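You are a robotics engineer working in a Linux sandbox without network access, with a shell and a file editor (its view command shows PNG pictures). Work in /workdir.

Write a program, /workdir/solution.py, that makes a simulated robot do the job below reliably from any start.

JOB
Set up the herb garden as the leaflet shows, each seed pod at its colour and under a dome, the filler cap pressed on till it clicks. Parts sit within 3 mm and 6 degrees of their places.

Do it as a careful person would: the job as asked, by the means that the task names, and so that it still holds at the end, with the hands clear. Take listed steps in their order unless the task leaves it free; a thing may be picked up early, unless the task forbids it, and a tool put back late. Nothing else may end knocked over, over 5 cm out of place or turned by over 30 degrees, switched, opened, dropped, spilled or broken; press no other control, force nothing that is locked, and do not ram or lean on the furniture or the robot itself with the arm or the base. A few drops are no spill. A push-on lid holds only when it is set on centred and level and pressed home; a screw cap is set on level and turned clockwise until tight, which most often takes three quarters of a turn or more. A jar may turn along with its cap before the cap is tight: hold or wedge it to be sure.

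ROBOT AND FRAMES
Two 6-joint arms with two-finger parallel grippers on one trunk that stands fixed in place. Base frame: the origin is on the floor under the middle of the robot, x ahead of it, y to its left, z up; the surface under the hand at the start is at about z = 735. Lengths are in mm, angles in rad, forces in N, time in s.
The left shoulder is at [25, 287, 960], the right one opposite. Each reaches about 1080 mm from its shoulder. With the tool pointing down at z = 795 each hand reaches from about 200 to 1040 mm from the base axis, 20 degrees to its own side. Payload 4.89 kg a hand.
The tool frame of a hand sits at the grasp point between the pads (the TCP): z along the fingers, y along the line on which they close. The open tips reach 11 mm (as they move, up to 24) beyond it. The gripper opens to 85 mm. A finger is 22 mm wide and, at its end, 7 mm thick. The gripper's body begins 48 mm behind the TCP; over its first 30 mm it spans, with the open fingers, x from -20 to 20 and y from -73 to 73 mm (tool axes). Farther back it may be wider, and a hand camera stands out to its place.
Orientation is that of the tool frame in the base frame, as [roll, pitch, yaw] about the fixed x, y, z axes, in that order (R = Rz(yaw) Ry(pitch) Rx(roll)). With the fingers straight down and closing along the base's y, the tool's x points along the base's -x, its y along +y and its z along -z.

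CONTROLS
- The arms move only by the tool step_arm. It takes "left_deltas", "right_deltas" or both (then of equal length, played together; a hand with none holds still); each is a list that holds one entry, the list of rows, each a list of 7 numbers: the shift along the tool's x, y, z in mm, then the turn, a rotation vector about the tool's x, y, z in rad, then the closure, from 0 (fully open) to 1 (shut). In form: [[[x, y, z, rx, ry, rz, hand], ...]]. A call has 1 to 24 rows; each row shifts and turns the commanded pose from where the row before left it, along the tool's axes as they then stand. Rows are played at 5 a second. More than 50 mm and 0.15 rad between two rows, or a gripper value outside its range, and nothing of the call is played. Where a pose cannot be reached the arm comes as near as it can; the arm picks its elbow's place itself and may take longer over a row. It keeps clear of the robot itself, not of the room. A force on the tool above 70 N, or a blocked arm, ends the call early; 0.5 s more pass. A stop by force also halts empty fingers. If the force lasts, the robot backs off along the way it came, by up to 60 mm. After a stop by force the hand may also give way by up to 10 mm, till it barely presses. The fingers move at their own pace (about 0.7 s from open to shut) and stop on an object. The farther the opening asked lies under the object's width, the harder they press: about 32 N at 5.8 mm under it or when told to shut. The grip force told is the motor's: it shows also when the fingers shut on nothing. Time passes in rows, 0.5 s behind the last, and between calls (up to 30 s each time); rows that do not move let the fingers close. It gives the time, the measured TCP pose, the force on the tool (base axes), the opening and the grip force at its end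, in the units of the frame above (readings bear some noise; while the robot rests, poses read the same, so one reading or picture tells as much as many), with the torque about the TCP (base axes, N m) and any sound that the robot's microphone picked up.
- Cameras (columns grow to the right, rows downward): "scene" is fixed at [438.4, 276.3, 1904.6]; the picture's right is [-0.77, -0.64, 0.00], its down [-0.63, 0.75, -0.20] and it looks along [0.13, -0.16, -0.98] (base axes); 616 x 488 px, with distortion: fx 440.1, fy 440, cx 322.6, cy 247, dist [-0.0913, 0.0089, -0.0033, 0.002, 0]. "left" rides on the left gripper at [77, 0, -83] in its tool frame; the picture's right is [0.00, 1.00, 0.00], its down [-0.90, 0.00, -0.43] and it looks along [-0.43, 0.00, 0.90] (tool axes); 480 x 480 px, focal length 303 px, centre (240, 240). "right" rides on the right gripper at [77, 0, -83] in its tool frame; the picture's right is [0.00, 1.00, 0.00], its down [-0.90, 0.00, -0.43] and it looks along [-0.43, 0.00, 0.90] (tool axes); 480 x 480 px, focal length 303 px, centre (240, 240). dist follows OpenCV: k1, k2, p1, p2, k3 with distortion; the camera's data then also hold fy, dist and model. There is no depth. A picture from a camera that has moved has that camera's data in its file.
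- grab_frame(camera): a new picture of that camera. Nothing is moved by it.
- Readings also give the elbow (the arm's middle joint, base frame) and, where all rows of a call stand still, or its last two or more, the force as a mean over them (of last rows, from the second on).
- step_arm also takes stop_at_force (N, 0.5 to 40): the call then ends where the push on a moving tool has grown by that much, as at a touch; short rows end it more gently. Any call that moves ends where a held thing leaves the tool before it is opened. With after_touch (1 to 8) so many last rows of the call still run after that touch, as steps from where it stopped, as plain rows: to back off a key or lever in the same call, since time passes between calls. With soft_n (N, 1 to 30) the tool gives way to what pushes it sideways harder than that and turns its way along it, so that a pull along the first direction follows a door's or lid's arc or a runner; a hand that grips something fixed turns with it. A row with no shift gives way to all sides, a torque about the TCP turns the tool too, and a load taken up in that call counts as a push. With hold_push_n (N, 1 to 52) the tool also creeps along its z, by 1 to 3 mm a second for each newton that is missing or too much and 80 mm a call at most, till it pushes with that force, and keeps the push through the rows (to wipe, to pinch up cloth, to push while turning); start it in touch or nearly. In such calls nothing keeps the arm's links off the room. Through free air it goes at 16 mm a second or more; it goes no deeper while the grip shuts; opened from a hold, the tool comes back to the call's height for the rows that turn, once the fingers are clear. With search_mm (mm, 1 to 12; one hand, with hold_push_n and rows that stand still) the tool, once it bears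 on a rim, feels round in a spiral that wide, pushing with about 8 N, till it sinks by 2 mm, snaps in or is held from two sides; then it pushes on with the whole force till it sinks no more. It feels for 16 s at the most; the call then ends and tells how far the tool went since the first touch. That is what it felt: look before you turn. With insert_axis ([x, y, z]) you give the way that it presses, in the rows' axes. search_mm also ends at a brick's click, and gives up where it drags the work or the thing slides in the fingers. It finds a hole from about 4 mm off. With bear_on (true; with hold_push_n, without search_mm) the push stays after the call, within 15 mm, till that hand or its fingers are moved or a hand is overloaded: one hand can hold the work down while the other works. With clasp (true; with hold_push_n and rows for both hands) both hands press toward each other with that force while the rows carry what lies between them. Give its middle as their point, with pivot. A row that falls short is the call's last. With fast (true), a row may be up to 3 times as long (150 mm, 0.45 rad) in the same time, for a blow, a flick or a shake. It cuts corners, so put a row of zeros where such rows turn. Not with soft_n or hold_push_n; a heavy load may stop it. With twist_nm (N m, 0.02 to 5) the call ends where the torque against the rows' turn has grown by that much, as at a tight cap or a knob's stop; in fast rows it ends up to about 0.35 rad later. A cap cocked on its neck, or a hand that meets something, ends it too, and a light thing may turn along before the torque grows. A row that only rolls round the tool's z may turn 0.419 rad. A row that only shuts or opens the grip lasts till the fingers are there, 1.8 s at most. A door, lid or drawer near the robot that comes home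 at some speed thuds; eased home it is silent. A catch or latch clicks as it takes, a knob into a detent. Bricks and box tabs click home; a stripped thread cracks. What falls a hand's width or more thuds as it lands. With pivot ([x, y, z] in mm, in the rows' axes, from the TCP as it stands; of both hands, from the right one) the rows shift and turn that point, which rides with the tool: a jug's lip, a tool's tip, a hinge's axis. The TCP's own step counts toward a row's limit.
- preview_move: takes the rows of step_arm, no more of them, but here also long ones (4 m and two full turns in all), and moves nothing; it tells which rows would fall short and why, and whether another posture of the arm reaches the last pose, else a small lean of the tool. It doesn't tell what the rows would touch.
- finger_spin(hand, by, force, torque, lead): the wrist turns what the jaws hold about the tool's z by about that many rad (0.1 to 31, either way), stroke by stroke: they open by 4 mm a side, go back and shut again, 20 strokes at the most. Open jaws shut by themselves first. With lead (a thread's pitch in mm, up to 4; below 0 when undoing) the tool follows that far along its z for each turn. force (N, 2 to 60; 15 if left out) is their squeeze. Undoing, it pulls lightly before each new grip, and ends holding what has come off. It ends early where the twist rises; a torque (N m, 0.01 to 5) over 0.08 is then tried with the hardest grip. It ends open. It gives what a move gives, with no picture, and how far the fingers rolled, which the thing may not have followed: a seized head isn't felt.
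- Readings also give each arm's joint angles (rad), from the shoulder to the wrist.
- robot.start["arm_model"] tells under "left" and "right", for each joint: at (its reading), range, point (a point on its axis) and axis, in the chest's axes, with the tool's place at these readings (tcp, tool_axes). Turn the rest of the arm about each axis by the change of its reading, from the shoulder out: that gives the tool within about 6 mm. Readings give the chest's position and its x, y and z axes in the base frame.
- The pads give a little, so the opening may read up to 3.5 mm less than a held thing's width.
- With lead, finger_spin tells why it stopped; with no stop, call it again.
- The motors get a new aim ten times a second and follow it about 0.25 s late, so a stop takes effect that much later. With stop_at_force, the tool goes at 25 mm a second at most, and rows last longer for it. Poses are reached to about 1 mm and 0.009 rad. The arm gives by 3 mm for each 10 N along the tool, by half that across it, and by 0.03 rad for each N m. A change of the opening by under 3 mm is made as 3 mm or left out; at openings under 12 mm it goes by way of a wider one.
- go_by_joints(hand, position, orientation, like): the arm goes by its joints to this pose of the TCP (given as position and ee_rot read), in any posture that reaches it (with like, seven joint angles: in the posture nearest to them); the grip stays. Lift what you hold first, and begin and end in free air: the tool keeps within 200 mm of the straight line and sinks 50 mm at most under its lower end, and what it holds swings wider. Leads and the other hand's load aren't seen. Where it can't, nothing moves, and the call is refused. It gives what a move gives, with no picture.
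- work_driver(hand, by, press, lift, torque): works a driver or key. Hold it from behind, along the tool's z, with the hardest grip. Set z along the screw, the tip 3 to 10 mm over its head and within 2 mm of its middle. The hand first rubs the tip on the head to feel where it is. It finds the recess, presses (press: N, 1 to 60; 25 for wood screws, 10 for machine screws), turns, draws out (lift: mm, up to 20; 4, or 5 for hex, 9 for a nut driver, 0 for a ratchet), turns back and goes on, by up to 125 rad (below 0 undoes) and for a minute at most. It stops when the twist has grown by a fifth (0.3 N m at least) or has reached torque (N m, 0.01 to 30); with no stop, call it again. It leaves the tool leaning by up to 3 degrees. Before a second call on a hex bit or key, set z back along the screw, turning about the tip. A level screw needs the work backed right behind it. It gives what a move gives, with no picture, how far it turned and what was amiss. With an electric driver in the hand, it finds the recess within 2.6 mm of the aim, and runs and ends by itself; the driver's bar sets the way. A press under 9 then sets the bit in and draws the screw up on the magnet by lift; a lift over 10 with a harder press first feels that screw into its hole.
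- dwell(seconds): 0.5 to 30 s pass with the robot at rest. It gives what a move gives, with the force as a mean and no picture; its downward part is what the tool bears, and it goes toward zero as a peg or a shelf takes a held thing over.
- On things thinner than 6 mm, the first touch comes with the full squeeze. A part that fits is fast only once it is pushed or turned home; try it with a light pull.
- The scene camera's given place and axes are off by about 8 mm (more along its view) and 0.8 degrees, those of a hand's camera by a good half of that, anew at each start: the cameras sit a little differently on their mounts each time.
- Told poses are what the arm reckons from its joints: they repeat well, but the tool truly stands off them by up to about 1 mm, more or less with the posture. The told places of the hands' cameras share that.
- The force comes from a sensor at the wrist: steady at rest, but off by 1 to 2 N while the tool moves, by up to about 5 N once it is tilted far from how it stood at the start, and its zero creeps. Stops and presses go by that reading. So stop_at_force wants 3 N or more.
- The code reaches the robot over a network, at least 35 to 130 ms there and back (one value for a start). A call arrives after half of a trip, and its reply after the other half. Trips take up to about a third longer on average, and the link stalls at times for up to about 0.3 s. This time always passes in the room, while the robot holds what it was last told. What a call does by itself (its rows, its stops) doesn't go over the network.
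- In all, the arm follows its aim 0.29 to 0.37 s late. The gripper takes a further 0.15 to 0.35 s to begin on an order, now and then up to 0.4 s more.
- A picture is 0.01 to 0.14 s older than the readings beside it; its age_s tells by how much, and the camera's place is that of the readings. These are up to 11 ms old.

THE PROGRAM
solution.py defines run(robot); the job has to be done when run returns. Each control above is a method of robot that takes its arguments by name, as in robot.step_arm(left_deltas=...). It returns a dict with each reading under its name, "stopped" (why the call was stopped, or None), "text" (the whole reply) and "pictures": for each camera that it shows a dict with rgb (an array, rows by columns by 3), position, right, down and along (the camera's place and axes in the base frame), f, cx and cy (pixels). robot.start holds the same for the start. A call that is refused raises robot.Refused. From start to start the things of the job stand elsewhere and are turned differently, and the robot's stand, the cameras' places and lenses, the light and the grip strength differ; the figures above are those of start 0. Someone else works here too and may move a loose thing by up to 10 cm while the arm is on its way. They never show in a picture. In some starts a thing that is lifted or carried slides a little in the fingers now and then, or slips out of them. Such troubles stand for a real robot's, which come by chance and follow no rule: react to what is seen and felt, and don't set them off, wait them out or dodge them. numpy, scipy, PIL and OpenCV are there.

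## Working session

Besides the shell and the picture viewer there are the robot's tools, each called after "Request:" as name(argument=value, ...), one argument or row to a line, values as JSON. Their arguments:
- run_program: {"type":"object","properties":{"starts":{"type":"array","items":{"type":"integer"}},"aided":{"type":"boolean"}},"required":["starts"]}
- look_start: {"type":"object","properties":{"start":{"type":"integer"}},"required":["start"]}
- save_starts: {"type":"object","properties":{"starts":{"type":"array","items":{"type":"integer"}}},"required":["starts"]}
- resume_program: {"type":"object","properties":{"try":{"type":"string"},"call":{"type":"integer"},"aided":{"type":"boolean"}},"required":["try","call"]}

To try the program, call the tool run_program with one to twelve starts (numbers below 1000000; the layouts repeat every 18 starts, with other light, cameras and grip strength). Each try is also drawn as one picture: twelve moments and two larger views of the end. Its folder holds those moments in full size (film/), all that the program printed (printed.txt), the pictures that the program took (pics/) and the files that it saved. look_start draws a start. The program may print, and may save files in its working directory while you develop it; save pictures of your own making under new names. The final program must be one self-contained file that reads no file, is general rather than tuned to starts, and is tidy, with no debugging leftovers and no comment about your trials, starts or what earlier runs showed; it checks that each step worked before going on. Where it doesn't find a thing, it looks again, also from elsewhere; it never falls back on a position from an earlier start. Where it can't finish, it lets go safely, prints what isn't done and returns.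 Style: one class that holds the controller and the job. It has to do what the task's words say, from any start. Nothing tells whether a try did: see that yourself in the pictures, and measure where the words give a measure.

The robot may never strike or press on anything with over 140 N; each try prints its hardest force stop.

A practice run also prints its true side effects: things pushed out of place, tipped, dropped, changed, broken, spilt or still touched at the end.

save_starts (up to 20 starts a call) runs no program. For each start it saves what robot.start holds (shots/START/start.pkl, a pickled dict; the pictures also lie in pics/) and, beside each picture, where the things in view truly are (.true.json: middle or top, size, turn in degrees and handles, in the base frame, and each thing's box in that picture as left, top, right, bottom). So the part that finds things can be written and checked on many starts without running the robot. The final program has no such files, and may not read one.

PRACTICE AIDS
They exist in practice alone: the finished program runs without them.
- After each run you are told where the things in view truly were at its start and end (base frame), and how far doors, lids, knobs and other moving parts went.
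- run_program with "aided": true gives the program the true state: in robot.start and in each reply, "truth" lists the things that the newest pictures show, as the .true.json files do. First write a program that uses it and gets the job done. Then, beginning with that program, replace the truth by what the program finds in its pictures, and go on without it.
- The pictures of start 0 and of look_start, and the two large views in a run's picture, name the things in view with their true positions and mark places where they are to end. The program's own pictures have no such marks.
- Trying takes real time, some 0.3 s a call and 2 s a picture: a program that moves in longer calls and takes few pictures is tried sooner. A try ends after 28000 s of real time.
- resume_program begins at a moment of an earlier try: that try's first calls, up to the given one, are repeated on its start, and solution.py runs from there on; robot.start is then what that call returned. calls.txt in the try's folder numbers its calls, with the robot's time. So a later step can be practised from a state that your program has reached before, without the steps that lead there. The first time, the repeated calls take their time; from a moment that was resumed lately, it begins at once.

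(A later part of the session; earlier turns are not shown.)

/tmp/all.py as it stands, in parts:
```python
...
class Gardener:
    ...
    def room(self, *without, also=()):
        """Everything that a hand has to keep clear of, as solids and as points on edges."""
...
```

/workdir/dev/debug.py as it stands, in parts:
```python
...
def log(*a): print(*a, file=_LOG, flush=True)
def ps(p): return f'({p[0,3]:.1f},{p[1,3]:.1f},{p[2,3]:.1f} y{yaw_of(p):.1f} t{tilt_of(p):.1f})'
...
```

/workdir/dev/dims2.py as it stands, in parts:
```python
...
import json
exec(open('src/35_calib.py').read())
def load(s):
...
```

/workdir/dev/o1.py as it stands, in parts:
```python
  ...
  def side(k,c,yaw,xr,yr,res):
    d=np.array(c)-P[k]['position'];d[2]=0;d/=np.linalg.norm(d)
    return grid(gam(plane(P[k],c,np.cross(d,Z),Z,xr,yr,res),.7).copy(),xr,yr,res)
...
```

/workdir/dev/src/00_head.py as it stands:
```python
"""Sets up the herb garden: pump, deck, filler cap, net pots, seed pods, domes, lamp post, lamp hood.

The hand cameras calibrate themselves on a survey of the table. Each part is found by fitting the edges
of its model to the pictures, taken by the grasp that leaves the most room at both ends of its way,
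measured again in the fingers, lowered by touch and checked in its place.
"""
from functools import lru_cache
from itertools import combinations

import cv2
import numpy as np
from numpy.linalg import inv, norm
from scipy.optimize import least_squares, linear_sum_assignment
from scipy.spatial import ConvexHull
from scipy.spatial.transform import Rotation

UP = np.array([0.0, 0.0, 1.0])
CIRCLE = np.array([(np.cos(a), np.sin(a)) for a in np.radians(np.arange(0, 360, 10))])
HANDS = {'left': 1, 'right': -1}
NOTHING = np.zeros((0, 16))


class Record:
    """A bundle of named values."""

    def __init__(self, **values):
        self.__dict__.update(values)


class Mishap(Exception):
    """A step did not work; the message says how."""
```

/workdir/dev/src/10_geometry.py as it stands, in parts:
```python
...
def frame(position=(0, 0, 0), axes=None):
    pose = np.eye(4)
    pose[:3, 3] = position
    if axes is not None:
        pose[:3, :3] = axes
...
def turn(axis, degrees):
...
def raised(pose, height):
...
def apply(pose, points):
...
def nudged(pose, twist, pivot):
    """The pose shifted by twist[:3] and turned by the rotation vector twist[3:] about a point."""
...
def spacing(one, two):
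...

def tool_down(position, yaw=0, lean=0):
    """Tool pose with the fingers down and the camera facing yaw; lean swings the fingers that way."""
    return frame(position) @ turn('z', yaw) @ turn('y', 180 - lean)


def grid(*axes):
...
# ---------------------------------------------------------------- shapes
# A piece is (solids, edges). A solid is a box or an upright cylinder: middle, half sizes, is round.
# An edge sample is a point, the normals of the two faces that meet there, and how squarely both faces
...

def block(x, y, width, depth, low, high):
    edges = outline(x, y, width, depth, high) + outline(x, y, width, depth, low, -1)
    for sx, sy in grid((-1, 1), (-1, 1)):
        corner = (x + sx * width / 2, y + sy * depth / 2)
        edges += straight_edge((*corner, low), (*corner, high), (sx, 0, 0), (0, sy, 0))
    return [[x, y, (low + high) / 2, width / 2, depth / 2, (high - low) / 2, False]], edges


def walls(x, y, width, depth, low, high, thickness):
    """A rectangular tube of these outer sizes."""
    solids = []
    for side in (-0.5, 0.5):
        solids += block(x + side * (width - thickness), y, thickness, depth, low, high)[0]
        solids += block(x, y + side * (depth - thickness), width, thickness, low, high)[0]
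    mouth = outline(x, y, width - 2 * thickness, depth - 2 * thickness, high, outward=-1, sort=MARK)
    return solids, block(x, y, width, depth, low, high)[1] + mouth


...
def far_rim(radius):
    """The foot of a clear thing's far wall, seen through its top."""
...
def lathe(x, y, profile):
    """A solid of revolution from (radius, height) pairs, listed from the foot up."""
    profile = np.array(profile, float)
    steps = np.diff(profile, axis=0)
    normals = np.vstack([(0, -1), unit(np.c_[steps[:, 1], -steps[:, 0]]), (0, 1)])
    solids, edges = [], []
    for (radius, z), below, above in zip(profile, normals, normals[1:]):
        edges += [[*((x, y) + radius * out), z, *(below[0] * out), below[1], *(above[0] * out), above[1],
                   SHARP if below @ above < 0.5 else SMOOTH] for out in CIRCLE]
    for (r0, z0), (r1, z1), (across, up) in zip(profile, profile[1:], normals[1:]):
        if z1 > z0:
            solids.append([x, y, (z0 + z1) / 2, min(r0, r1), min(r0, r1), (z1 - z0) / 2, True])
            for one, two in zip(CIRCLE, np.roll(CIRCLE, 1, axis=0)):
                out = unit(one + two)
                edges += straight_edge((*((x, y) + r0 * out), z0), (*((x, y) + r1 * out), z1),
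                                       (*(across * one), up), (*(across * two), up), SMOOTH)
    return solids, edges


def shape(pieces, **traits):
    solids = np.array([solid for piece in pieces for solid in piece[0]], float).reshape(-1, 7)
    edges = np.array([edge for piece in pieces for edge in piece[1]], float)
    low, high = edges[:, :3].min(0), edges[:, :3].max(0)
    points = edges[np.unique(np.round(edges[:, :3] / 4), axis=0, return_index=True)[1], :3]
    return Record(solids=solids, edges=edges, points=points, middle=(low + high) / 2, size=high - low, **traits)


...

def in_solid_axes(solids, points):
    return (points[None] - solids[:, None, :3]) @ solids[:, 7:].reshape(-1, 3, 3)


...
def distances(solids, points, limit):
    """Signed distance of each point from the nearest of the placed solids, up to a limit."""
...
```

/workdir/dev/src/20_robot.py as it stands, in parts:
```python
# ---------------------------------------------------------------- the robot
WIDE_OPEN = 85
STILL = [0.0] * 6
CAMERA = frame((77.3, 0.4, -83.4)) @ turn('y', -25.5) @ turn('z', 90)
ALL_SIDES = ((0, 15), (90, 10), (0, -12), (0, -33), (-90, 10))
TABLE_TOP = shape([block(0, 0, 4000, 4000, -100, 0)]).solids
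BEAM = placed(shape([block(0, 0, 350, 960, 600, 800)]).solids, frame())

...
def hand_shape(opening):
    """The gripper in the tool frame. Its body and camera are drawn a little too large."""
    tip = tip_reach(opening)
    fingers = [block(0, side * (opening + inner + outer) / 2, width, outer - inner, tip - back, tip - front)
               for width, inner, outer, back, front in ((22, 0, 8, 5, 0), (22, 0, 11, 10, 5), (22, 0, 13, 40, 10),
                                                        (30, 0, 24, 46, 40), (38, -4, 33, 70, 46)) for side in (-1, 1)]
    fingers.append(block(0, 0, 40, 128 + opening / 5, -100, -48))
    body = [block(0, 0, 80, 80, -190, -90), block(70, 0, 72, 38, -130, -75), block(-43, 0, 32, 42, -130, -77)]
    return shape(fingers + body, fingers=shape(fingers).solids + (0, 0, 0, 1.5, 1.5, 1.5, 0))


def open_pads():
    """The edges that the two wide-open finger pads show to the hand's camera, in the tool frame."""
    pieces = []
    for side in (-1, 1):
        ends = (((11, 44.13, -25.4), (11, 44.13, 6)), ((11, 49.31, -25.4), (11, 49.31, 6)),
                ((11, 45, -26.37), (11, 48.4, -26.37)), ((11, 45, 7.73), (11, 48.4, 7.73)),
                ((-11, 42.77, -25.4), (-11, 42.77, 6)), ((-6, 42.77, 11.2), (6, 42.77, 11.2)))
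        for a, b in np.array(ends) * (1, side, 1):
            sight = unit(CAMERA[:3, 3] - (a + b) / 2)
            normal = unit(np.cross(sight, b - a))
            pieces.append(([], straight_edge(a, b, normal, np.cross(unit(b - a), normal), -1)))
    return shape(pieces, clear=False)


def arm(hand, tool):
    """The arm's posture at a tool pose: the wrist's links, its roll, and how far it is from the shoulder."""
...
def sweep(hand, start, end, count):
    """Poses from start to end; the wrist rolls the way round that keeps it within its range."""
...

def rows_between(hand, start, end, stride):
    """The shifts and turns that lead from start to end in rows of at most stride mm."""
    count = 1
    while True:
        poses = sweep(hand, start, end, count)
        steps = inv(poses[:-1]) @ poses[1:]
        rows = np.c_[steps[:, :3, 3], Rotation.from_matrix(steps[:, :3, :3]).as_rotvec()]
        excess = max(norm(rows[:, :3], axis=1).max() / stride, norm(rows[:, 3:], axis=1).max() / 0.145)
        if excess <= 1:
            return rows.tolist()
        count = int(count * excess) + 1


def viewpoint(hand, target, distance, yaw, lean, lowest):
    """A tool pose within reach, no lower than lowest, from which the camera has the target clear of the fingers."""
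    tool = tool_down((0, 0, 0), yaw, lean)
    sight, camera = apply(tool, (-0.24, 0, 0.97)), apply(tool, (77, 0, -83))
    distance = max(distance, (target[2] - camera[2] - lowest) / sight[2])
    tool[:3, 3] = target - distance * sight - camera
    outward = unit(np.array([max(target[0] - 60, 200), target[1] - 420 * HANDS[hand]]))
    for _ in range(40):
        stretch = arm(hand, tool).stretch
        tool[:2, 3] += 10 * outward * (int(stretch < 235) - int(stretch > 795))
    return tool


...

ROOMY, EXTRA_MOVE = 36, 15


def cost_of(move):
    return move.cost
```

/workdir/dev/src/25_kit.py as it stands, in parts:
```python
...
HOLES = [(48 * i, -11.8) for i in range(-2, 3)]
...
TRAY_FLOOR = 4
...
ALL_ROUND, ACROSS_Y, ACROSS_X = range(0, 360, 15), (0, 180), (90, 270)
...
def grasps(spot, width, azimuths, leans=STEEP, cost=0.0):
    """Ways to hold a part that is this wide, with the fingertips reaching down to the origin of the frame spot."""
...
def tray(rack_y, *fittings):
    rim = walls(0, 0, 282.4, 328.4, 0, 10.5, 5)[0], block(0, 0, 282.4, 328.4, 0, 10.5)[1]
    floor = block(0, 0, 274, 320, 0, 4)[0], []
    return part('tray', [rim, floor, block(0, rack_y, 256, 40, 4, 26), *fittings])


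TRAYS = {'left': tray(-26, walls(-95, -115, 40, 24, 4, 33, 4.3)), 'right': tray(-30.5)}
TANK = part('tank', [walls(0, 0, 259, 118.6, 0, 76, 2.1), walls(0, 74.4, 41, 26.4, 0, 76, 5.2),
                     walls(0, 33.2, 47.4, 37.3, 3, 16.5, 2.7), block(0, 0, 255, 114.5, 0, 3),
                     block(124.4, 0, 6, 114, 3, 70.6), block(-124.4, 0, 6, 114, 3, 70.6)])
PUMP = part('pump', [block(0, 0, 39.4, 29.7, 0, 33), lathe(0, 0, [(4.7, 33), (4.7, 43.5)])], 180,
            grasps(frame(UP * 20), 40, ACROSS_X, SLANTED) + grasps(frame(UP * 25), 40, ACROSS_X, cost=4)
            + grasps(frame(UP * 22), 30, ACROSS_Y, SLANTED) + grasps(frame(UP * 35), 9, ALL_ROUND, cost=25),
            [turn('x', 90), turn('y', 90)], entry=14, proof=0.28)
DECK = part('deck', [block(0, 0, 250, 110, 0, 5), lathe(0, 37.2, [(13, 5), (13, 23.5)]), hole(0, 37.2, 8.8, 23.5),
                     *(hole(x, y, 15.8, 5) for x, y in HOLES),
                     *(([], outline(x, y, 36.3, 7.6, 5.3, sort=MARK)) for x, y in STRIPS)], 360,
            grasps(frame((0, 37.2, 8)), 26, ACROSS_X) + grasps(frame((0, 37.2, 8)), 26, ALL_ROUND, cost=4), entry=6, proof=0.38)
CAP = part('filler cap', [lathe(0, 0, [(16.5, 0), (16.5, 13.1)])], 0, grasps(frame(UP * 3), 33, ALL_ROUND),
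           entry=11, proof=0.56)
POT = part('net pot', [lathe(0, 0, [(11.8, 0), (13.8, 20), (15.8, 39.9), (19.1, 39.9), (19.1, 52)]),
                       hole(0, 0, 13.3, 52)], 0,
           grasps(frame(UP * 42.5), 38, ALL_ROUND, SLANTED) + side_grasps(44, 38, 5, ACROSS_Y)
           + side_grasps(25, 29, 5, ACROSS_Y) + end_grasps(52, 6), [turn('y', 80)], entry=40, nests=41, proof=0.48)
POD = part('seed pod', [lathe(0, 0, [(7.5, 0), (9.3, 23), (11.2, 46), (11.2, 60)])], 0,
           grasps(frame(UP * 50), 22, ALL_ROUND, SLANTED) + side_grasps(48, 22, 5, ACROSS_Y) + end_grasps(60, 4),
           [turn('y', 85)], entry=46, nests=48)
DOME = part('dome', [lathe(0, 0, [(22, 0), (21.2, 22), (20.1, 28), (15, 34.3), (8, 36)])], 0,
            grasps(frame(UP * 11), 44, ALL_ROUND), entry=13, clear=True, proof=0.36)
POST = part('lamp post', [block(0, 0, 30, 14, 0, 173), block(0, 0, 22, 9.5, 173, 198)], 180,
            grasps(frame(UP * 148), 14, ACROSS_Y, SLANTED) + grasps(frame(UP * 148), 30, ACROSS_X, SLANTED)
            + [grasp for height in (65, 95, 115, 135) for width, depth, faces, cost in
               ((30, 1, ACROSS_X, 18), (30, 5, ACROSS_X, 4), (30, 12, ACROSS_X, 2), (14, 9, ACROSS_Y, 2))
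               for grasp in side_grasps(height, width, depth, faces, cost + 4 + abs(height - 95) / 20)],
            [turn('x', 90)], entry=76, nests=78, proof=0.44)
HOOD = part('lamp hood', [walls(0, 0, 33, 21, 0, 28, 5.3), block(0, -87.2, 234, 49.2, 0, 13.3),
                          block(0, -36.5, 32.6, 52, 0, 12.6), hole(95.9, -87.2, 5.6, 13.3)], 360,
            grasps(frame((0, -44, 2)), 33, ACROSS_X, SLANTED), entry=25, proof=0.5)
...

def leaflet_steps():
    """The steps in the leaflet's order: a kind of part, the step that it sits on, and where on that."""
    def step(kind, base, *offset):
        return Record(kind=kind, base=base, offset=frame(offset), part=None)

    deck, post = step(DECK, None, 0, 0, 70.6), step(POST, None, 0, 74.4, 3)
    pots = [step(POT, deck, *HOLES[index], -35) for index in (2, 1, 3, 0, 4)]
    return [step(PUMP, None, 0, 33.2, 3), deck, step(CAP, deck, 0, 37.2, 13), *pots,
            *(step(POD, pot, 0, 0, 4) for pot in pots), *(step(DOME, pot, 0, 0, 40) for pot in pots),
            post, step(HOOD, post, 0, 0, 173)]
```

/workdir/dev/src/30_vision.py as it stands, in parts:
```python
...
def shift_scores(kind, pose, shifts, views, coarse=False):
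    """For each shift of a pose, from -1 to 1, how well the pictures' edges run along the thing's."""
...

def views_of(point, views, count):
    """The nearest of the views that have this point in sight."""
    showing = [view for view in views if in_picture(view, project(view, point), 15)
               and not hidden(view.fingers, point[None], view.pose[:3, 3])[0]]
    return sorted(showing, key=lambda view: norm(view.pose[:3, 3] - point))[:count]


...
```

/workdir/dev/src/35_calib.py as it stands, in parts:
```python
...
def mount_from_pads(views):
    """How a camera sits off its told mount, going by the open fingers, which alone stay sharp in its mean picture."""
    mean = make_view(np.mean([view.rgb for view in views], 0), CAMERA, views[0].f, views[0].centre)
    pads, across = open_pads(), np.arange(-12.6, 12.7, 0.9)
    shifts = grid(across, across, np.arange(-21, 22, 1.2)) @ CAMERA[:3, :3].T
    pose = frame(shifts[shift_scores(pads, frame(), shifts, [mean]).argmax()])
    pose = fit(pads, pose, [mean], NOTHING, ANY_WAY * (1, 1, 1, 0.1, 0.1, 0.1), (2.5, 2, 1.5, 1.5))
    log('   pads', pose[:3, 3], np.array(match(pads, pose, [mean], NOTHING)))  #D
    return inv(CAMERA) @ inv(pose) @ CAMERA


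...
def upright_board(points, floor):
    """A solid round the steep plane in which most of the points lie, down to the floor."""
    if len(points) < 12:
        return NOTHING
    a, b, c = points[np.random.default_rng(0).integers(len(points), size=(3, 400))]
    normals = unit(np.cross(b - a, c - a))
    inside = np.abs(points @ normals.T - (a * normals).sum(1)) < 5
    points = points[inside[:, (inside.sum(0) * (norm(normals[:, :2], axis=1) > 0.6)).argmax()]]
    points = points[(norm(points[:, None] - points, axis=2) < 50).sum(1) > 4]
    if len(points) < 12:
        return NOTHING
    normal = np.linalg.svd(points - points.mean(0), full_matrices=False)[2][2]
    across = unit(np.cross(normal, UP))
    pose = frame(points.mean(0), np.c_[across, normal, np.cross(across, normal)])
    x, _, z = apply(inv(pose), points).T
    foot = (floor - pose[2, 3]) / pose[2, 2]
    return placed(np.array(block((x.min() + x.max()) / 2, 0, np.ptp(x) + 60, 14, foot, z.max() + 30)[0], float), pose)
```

```bash
cd /workdir/dev; cp -r src /tmp/src_v1; python - <<'E'
def sub(f,a,b):
    s=open(f).read(); assert a in s,(f,a); open(f,'w').write(s.replace(a,b))
G='src/10_geometry.py'
sub(G,'''A solid is a box or an upright cylinder: middle, half sizes, is round.''','''A solid is a box or a cylinder: middle, half sizes, is round, nine axes' entries.''')
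sub(G,'''def block(x, y''','''def solid(x, y, width, depth, low, high, is_round=False):
    return [x, y, (low + high) / 2, width / 2, depth / 2, (high - low) / 2, is_round, *np.eye(3).ravel()]


def block(x, y''')
sub(G,'''    return [[x, y, (low + high) / 2, width / 2, depth / 2, (high - low) / 2, False]], edges''','''    return [solid(x, y, width, depth, low, high)], edges''')
sub(G,'''        solids += block(x + side * (width - thickness), y, thickness, depth, low, high)[0]
        solids += block(x, y + side * (depth - thickness), width, thickness, low, high)[0]''','''        solids += [solid(x + side * (width - thickness), y, thickness, depth, low, high),
                   solid(x, y + side * (depth - thickness), width, thickness, low, high)]''')
sub(G,'''solids.append([x, y, (z0 + z1) / 2, min(r0, r1), min(r0, r1), (z1 - z0) / 2, True])''','''solids.append(solid(x, y, 2 * min(r0, r1), 2 * min(r0, r1), z0, z1, True))''')
s=open(G).read(); a=s.index('def shape('); b=s.index('def in_solid_axes')
s=s[:a]+'''def shape(pieces, clear=False, **traits):
    """A rigid body made of these pieces; clear tells whether one sees through it."""
    solids = np.array([row for piece in pieces for row in piece[0]], float).reshape(-1, 16)
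    edges = np.array([row for piece in pieces for row in piece[1]], float)
    low, high = edges[:, :3].min(0), edges[:, :3].max(0)
    points = edges[np.unique(np.round(edges[:, :3] / 4), axis=0, return_index=True)[1], :3]
    return Record(solids=solids, edges=edges, points=points, middle=(low + high) / 2, size=high - low, clear=clear,
                  **traits)


def placed(solids, pose):
    axes = pose[:3, :3] @ solids[:, 7:].reshape(-1, 3, 3)
    return np.c_[apply(pose, solids[:, :3]), solids[:, 3:7], axes.reshape(-1, 9)]


def grown(solids, margin):
    return np.c_[solids[:, :3], solids[:, 3:6] + margin, solids[:, 6:]]


def as_piece(kind, pose):
    """A shape in this pose, as a piece of a larger one."""
    edges, axes = kind.edges, pose[:3, :3].T
    return placed(kind.solids, pose), np.c_[apply(pose, edges[:, :3]), edges[:, 3:6] @ axes, edges[:, 6:9] @ axes, edges[:, 9]]


'''+s[b:]
s=s.replace('''def tool_down(''','''def middle_of(thing):
    return apply(thing.pose, thing.kind.middle)


def tool_down(''')
open(G,'w').write(s)
R='src/20_robot.py'
sub(R,"shape(fingers).solids + (0, 0, 0, 1.5, 1.5, 1.5, 0))","grown(shape(fingers).solids, 1.5))")
sub(R,"return shape(pieces, clear=False)","return shape(pieces)")
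sub(R,"TABLE_TOP = shape([block(0, 0, 4000, 4000, -100, 0)]).solids\nBEAM = placed(shape([block(0, 0, 350, 960, 600, 800)]).solids, frame())","TABLE_TOP = np.array([solid(0, 0, 4000, 4000, -100, 0)])\nBEAM = np.array([solid(0, 0, 350, 960, 600, 800)])")
sub(R,"ALL_SIDES = ((0, 15), (90, 10), (0, -12), (0, -33), (-90, 10))\n","ALL_SIDES = ((0, 15), (90, 10), (0, -12), (0, -33), (-90, 10))\nTHREE_SIDES = ((0, -33), (-80, 15), (0, 10))\n")
s=open(R).read(); a=s.index('def rows_between'); b=s.index('def viewpoint')
s=s[:a]+'''def rows_along(poses):
    """The shifts and turns that lead from each pose to the next."""
    steps = inv(poses[:-1]) @ poses[1:]
    return np.c_[steps[:, :3, 3], Rotation.from_matrix(steps[:, :3, :3]).as_rotvec()]


def path(hand, start, end, stride):
    """The poses after start that lead to end in rows of at most stride mm."""
    count = 1
    while True:
        poses = sweep(hand, start, end, count)
        rows = rows_along(poses)
        excess = max(norm(rows[:, :3], axis=1).max() / stride, norm(rows[:, 3:], axis=1).max() / 0.145)
        if excess <= 1:
            return poses[1:]
        count = int(count * excess) + 1


'''+s[b:]
s=s[:s.index('ROOMY, EXTRA')]
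s=s.replace("WIDE_OPEN = 85\n","WIDE_OPEN, SQUEEZE = 85, 9\n").replace("STILL = [0.0] * 6\n","")
s+='''def cost_of(move):
    return move.cost


'''
open(R,'w').write(s)
sub('src/35_calib.py',"placed(np.array(block((x.min() + x.max()) / 2, 0, np.ptp(x) + 60, 14, foot, z.max() + 30)[0], float), pose)","placed(np.array([solid((x.min() + x.max()) / 2, 0, np.ptp(x) + 60, 14, foot, z.max() + 30)]), pose)")
K='src/25_kit.py'
sub(K,"floor = block(0, 0, 274, 320, 0, 4)[0], []","floor = [solid(0, 0, 274, 320, 0, TRAY_FLOOR)], []")
sub(K,'''walls(0, 33.2, 47.4, 37.3, 3, 16.5, 2.7), block(0, 0, 255, 114.5, 0, 3),
                     block(124.4, 0, 6, 114, 3, 70.6), block(-124.4, 0, 6, 114, 3, 70.6)])''','''walls(0, 33.2, 47.4, 37.3, 9, 16.5, 2.7), block(0, 0, 255, 114.5, 0, 9),
                     block(124.4, 0, 6, 114, 9, 70.3), block(-124.4, 0, 6, 114, 9, 70.3)])''')
sub(K,"[turn('x', 90), turn('y', 90)], entry=14,","[turn('x', 90), turn('y', 90)], entry=8,")
sub(K,"lathe(0, 0, [(22, 0), (21.2, 22), (20.1, 28), (15, 34.3), (8, 36)])]","lathe(0, 0, [(21.3, 0), (21, 20), (20.1, 27), (18.2, 32), (12, 35), (5, 36)]), far_rim(19.8)]")
sub(K,"grasps(frame(UP * 11), 44, ALL_ROUND), entry=13","grasps(frame(UP * 11), 43, ALL_ROUND), entry=12")
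sub(K,"[turn('x', 90)], entry=76, nests=78","[turn('x', 90)], entry=57, nests=59")
sub(K,"entry=11, proof=0.56","entry=6, proof=0.56")
sub(K,"[block(0, 0, 30, 14, 0, 173), block(0, 0, 22, 9.5, 173, 198)]","[block(0, 0, 30, 14, 0, 173), block(0, 0, 22, 9.5, 173, 198)]")
s=open(K).read(); a=s.index('def leaflet_steps')
s=s[:a]+'''def leaflet_steps():
    """The steps in the leaflet's order: a kind of part, the step that it sits on, and where on that."""
    def step(kind, base, *offset):
        return Record(kind=kind, base=base, offset=frame(offset), part=None, hue=np.zeros(3), mishaps=0)

    deck, post = step(DECK, None, 0, 0, 70.3), step(POST, None, 0, 74.4, 19)
    pots = [step(POT, deck, *HOLES[index], -34.6) for index in (2, 1, 3, 0, 4)]
    return [step(PUMP, None, 0, 33.2, 9), deck, step(CAP, deck, 0, 37.2, 19), *pots,
            *(step(POD, pot, 0, 0, 4) for pot in pots), *(step(DOME, pot, 0, 0, 40) for pot in pots),
            post, step(HOOD, post, 0, 0, 173)]


'''
open(K,'w').write(s)
V='src/30_vision.py'
sub(V,'''def views_of(''','''def likeliest(kind, poses, shifts, views, reluctance=0.0):
    """The best of these poses under any of these shifts; reluctance is the cost of a mm of shift."""
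    scores = np.array([shift_scores(kind, pose, shifts, views) for pose in poses]) - reluctance * norm(shifts, axis=1)
    pose, shift = np.unravel_index(scores.argmax(), scores.shape)
    return frame(shifts[shift]) @ poses[pose]


def perched(kind, seat, views):
    """The likeliest pose of a part that is in its seat or has caught on the way in."""
    middle, aside = apply(seat, kind.middle), np.arange(-15, 16, 1.5)
    tilts = np.arctan(np.arange(-20, 21, 5) / max(kind.size.max(), 50))
    poses = [nudged(seat, np.r_[0, 0, 0, tilt, 0], middle) for tilt in grid(tilts, tilts)]
    return likeliest(kind, poses, grid(aside, aside, np.arange(0, kind.entry + 9, 2)), views_of(middle, views, 4))


def views_of(''')
sub('src/35_calib.py',"    pose = frame(shifts[shift_scores(pads, frame(), shifts, [mean]).argmax()])\n","    pose = likeliest(pads, [frame()], shifts, [mean])\n")
E
cat > src/40_move.py <<'E'
class Gardener:
    """Drives the robot, keeps track of the parts and puts them together."""

    def __init__(self, robot):
        self.robot, self.reading, self.heard = robot, robot.start, ''
        self.aim = {hand: self.measured(hand) for hand in HANDS}
        self.opening = dict.fromkeys(HANDS, WIDE_OPEN)
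        self.mount = dict.fromkeys(HANDS, frame())
        self.table, self.leaflet = 735.0, NOTHING
        self.steps = leaflet_steps()
        self.tank = Record(kind=TANK, pose=None)
        self.trays = {hand: Record(kind=TRAYS[hand], pose=None) for hand in HANDS}
        self.things = [*self.trays.values(), self.tank, *(Record(kind=step.kind, pose=None) for step in self.steps)]
        self.held = None
        self.inspected = None

    # ------------------------------------------------------------ moving

    def measured(self, hand):
        axes = Rotation.from_euler('xyz', self.reading[hand + '_ee_rot']).as_matrix()
        return frame(self.reading[hand + '_position'], axes)

    def width(self, hand):
        return self.reading[hand + '_grip_width']

    def force(self, hand):
        return np.array(self.reading[hand + '_contact_force'])

    def load(self, hand):
        """The thing that a hand holds, if any."""
        return self.held.thing if self.held and self.held.hand == hand else None

    def play(self, hand, rows, **options):
        """Plays rows of shifts and turns; tells whether they ran to their end."""
        rows = [[*row, 1 - self.opening[hand] / WIDE_OPEN] for row in np.asarray(rows).tolist()]
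        for first in range(0, len(rows), 24):
            try:
                self.reading = self.robot.step_arm(**{hand + '_deltas': [rows[first:first + 24]]}, **options)
            except self.robot.Refused as refusal:
                raise Mishap(f'a move was refused: {refusal}') from refusal
            self.heard += str(self.reading.get('heard') or '')
            if self.reading['stopped']:
                if 'changed by as much' not in self.reading['stopped']: log('   stop:', self.reading['stopped'][:200], self.force(hand))  #D
                return False
        return True

    def move(self, hand, *goals, stride=45, **options):
        """Moves through the poses and comes to rest; tells whether the hand got there."""
        legs = [path(hand, start, end, stride) for start, end in zip((self.aim[hand], *goals), goals)]
        poses = np.vstack([[self.aim[hand]], *legs, [goals[-1]] * 2])
        arrived = self.play(hand, rows_along(poses), **options)
        tool = self.measured(hand)
        if arrived and spacing(tool, poses[-1]) < 6 + 0.4 * norm(self.force(hand)):
            self.aim[hand] = poses[-1]
        else:
            if arrived: log('   SHORT', ps(poses[-1]), ps(tool), self.reading['text'][:300])  #D
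            last = poses[(norm(poses[:, :3] - tool[:3], axis=1) @ (100, 100, 100, 1)).argmin()]
            same_way = np.abs(last - tool)[:3, :3].max() < 0.03
            self.aim[hand], arrived = frame(tool[:3, 3], (last if same_way else tool)[:3, :3]), False
        if self.load(hand):
            self.check_grip(settle=not arrived)
        return arrived

    def set_fingers(self, hand, opening):
        self.opening[hand] = float(np.clip(opening, 0, WIDE_OPEN))
        self.play(hand, np.zeros((4, 6)))

    def gripping(self, hand):
        return self.width(hand) > self.opening[hand] + 2 and self.reading[hand + '_grasp_force'] > 4

    def check_grip(self, settle):
        """Keeps track of the held thing, or of where it fell from."""
        hand, thing = self.held.hand, self.held.thing
        thing.pose = self.measured(hand) @ thing.in_hand
        if settle:
            self.set_fingers(hand, self.opening[hand])
        if not self.gripping(hand):
            self.held = None
            self.lose(thing)
            self.move(hand, raised(self.aim[hand], max(self.table + 260 - self.aim[hand][2, 3], 20)), stride=20)
            raise Mishap(f'the {thing.kind.name} slipped out of the fingers')

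    def travel(self, hand, goal):
        """Goes to a pose in free air, over whatever is in the way but no higher."""
        start, load = self.aim[hand], self.load(hand)
        solids, points = self.room(load).solids, hand_shape(round(self.width(hand))).points[::3]
        if load:
            points = np.vstack([points, apply(load.in_hand, load.kind.points[::2])])

        def clearance(tool):
            return min(distances(solids, apply(tool, points), 18).min(),
                       distances(solids, arm(hand, tool).joints, 88).min() - 70)

        needed = min(clearance(start), clearance(goal)) - 1
        for level in np.arange(min(start[2, 3], goal[2, 3], self.table + 400), self.table + 480, 20):
            out, back = (raised(pose, max(level - pose[2, 3], 0)) for pose in (start, goal))
            if all(clearance(tool) > needed for tool in sweep(hand, out, back, 2 * len(path(hand, out, back, 35)))):
                break
        if not self.move(hand, out, back, goal, stride=32 if load else 45):
            raise Mishap(f'the {hand} hand was stopped on its way')

    def stand_aside(self, hand):
        """Lifts a hand away to its own side."""
        rest = tool_down((430, 560 * HANDS[hand], self.table + 440))
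        if self.load(hand):
            rest = frame((*self.trays[hand].pose[:2, 3] * (0.7, 1) + (0, 120 * HANDS[hand]), rest[2, 3]), self.aim[hand][:3, :3])
        if spacing(self.aim[hand], rest) > 10:
            self.travel(hand, rest)

    def take_turn(self, hand):
        """Clears the table for one hand."""
        self.stand_aside(OTHER[hand])

E
sed -i "s/^HANDS = .*/HANDS, OTHER = {'left': 1, 'right': -1}, {'left': 'right', 'right': 'left'}/" src/00_head.py
```

```text
(no output)
```

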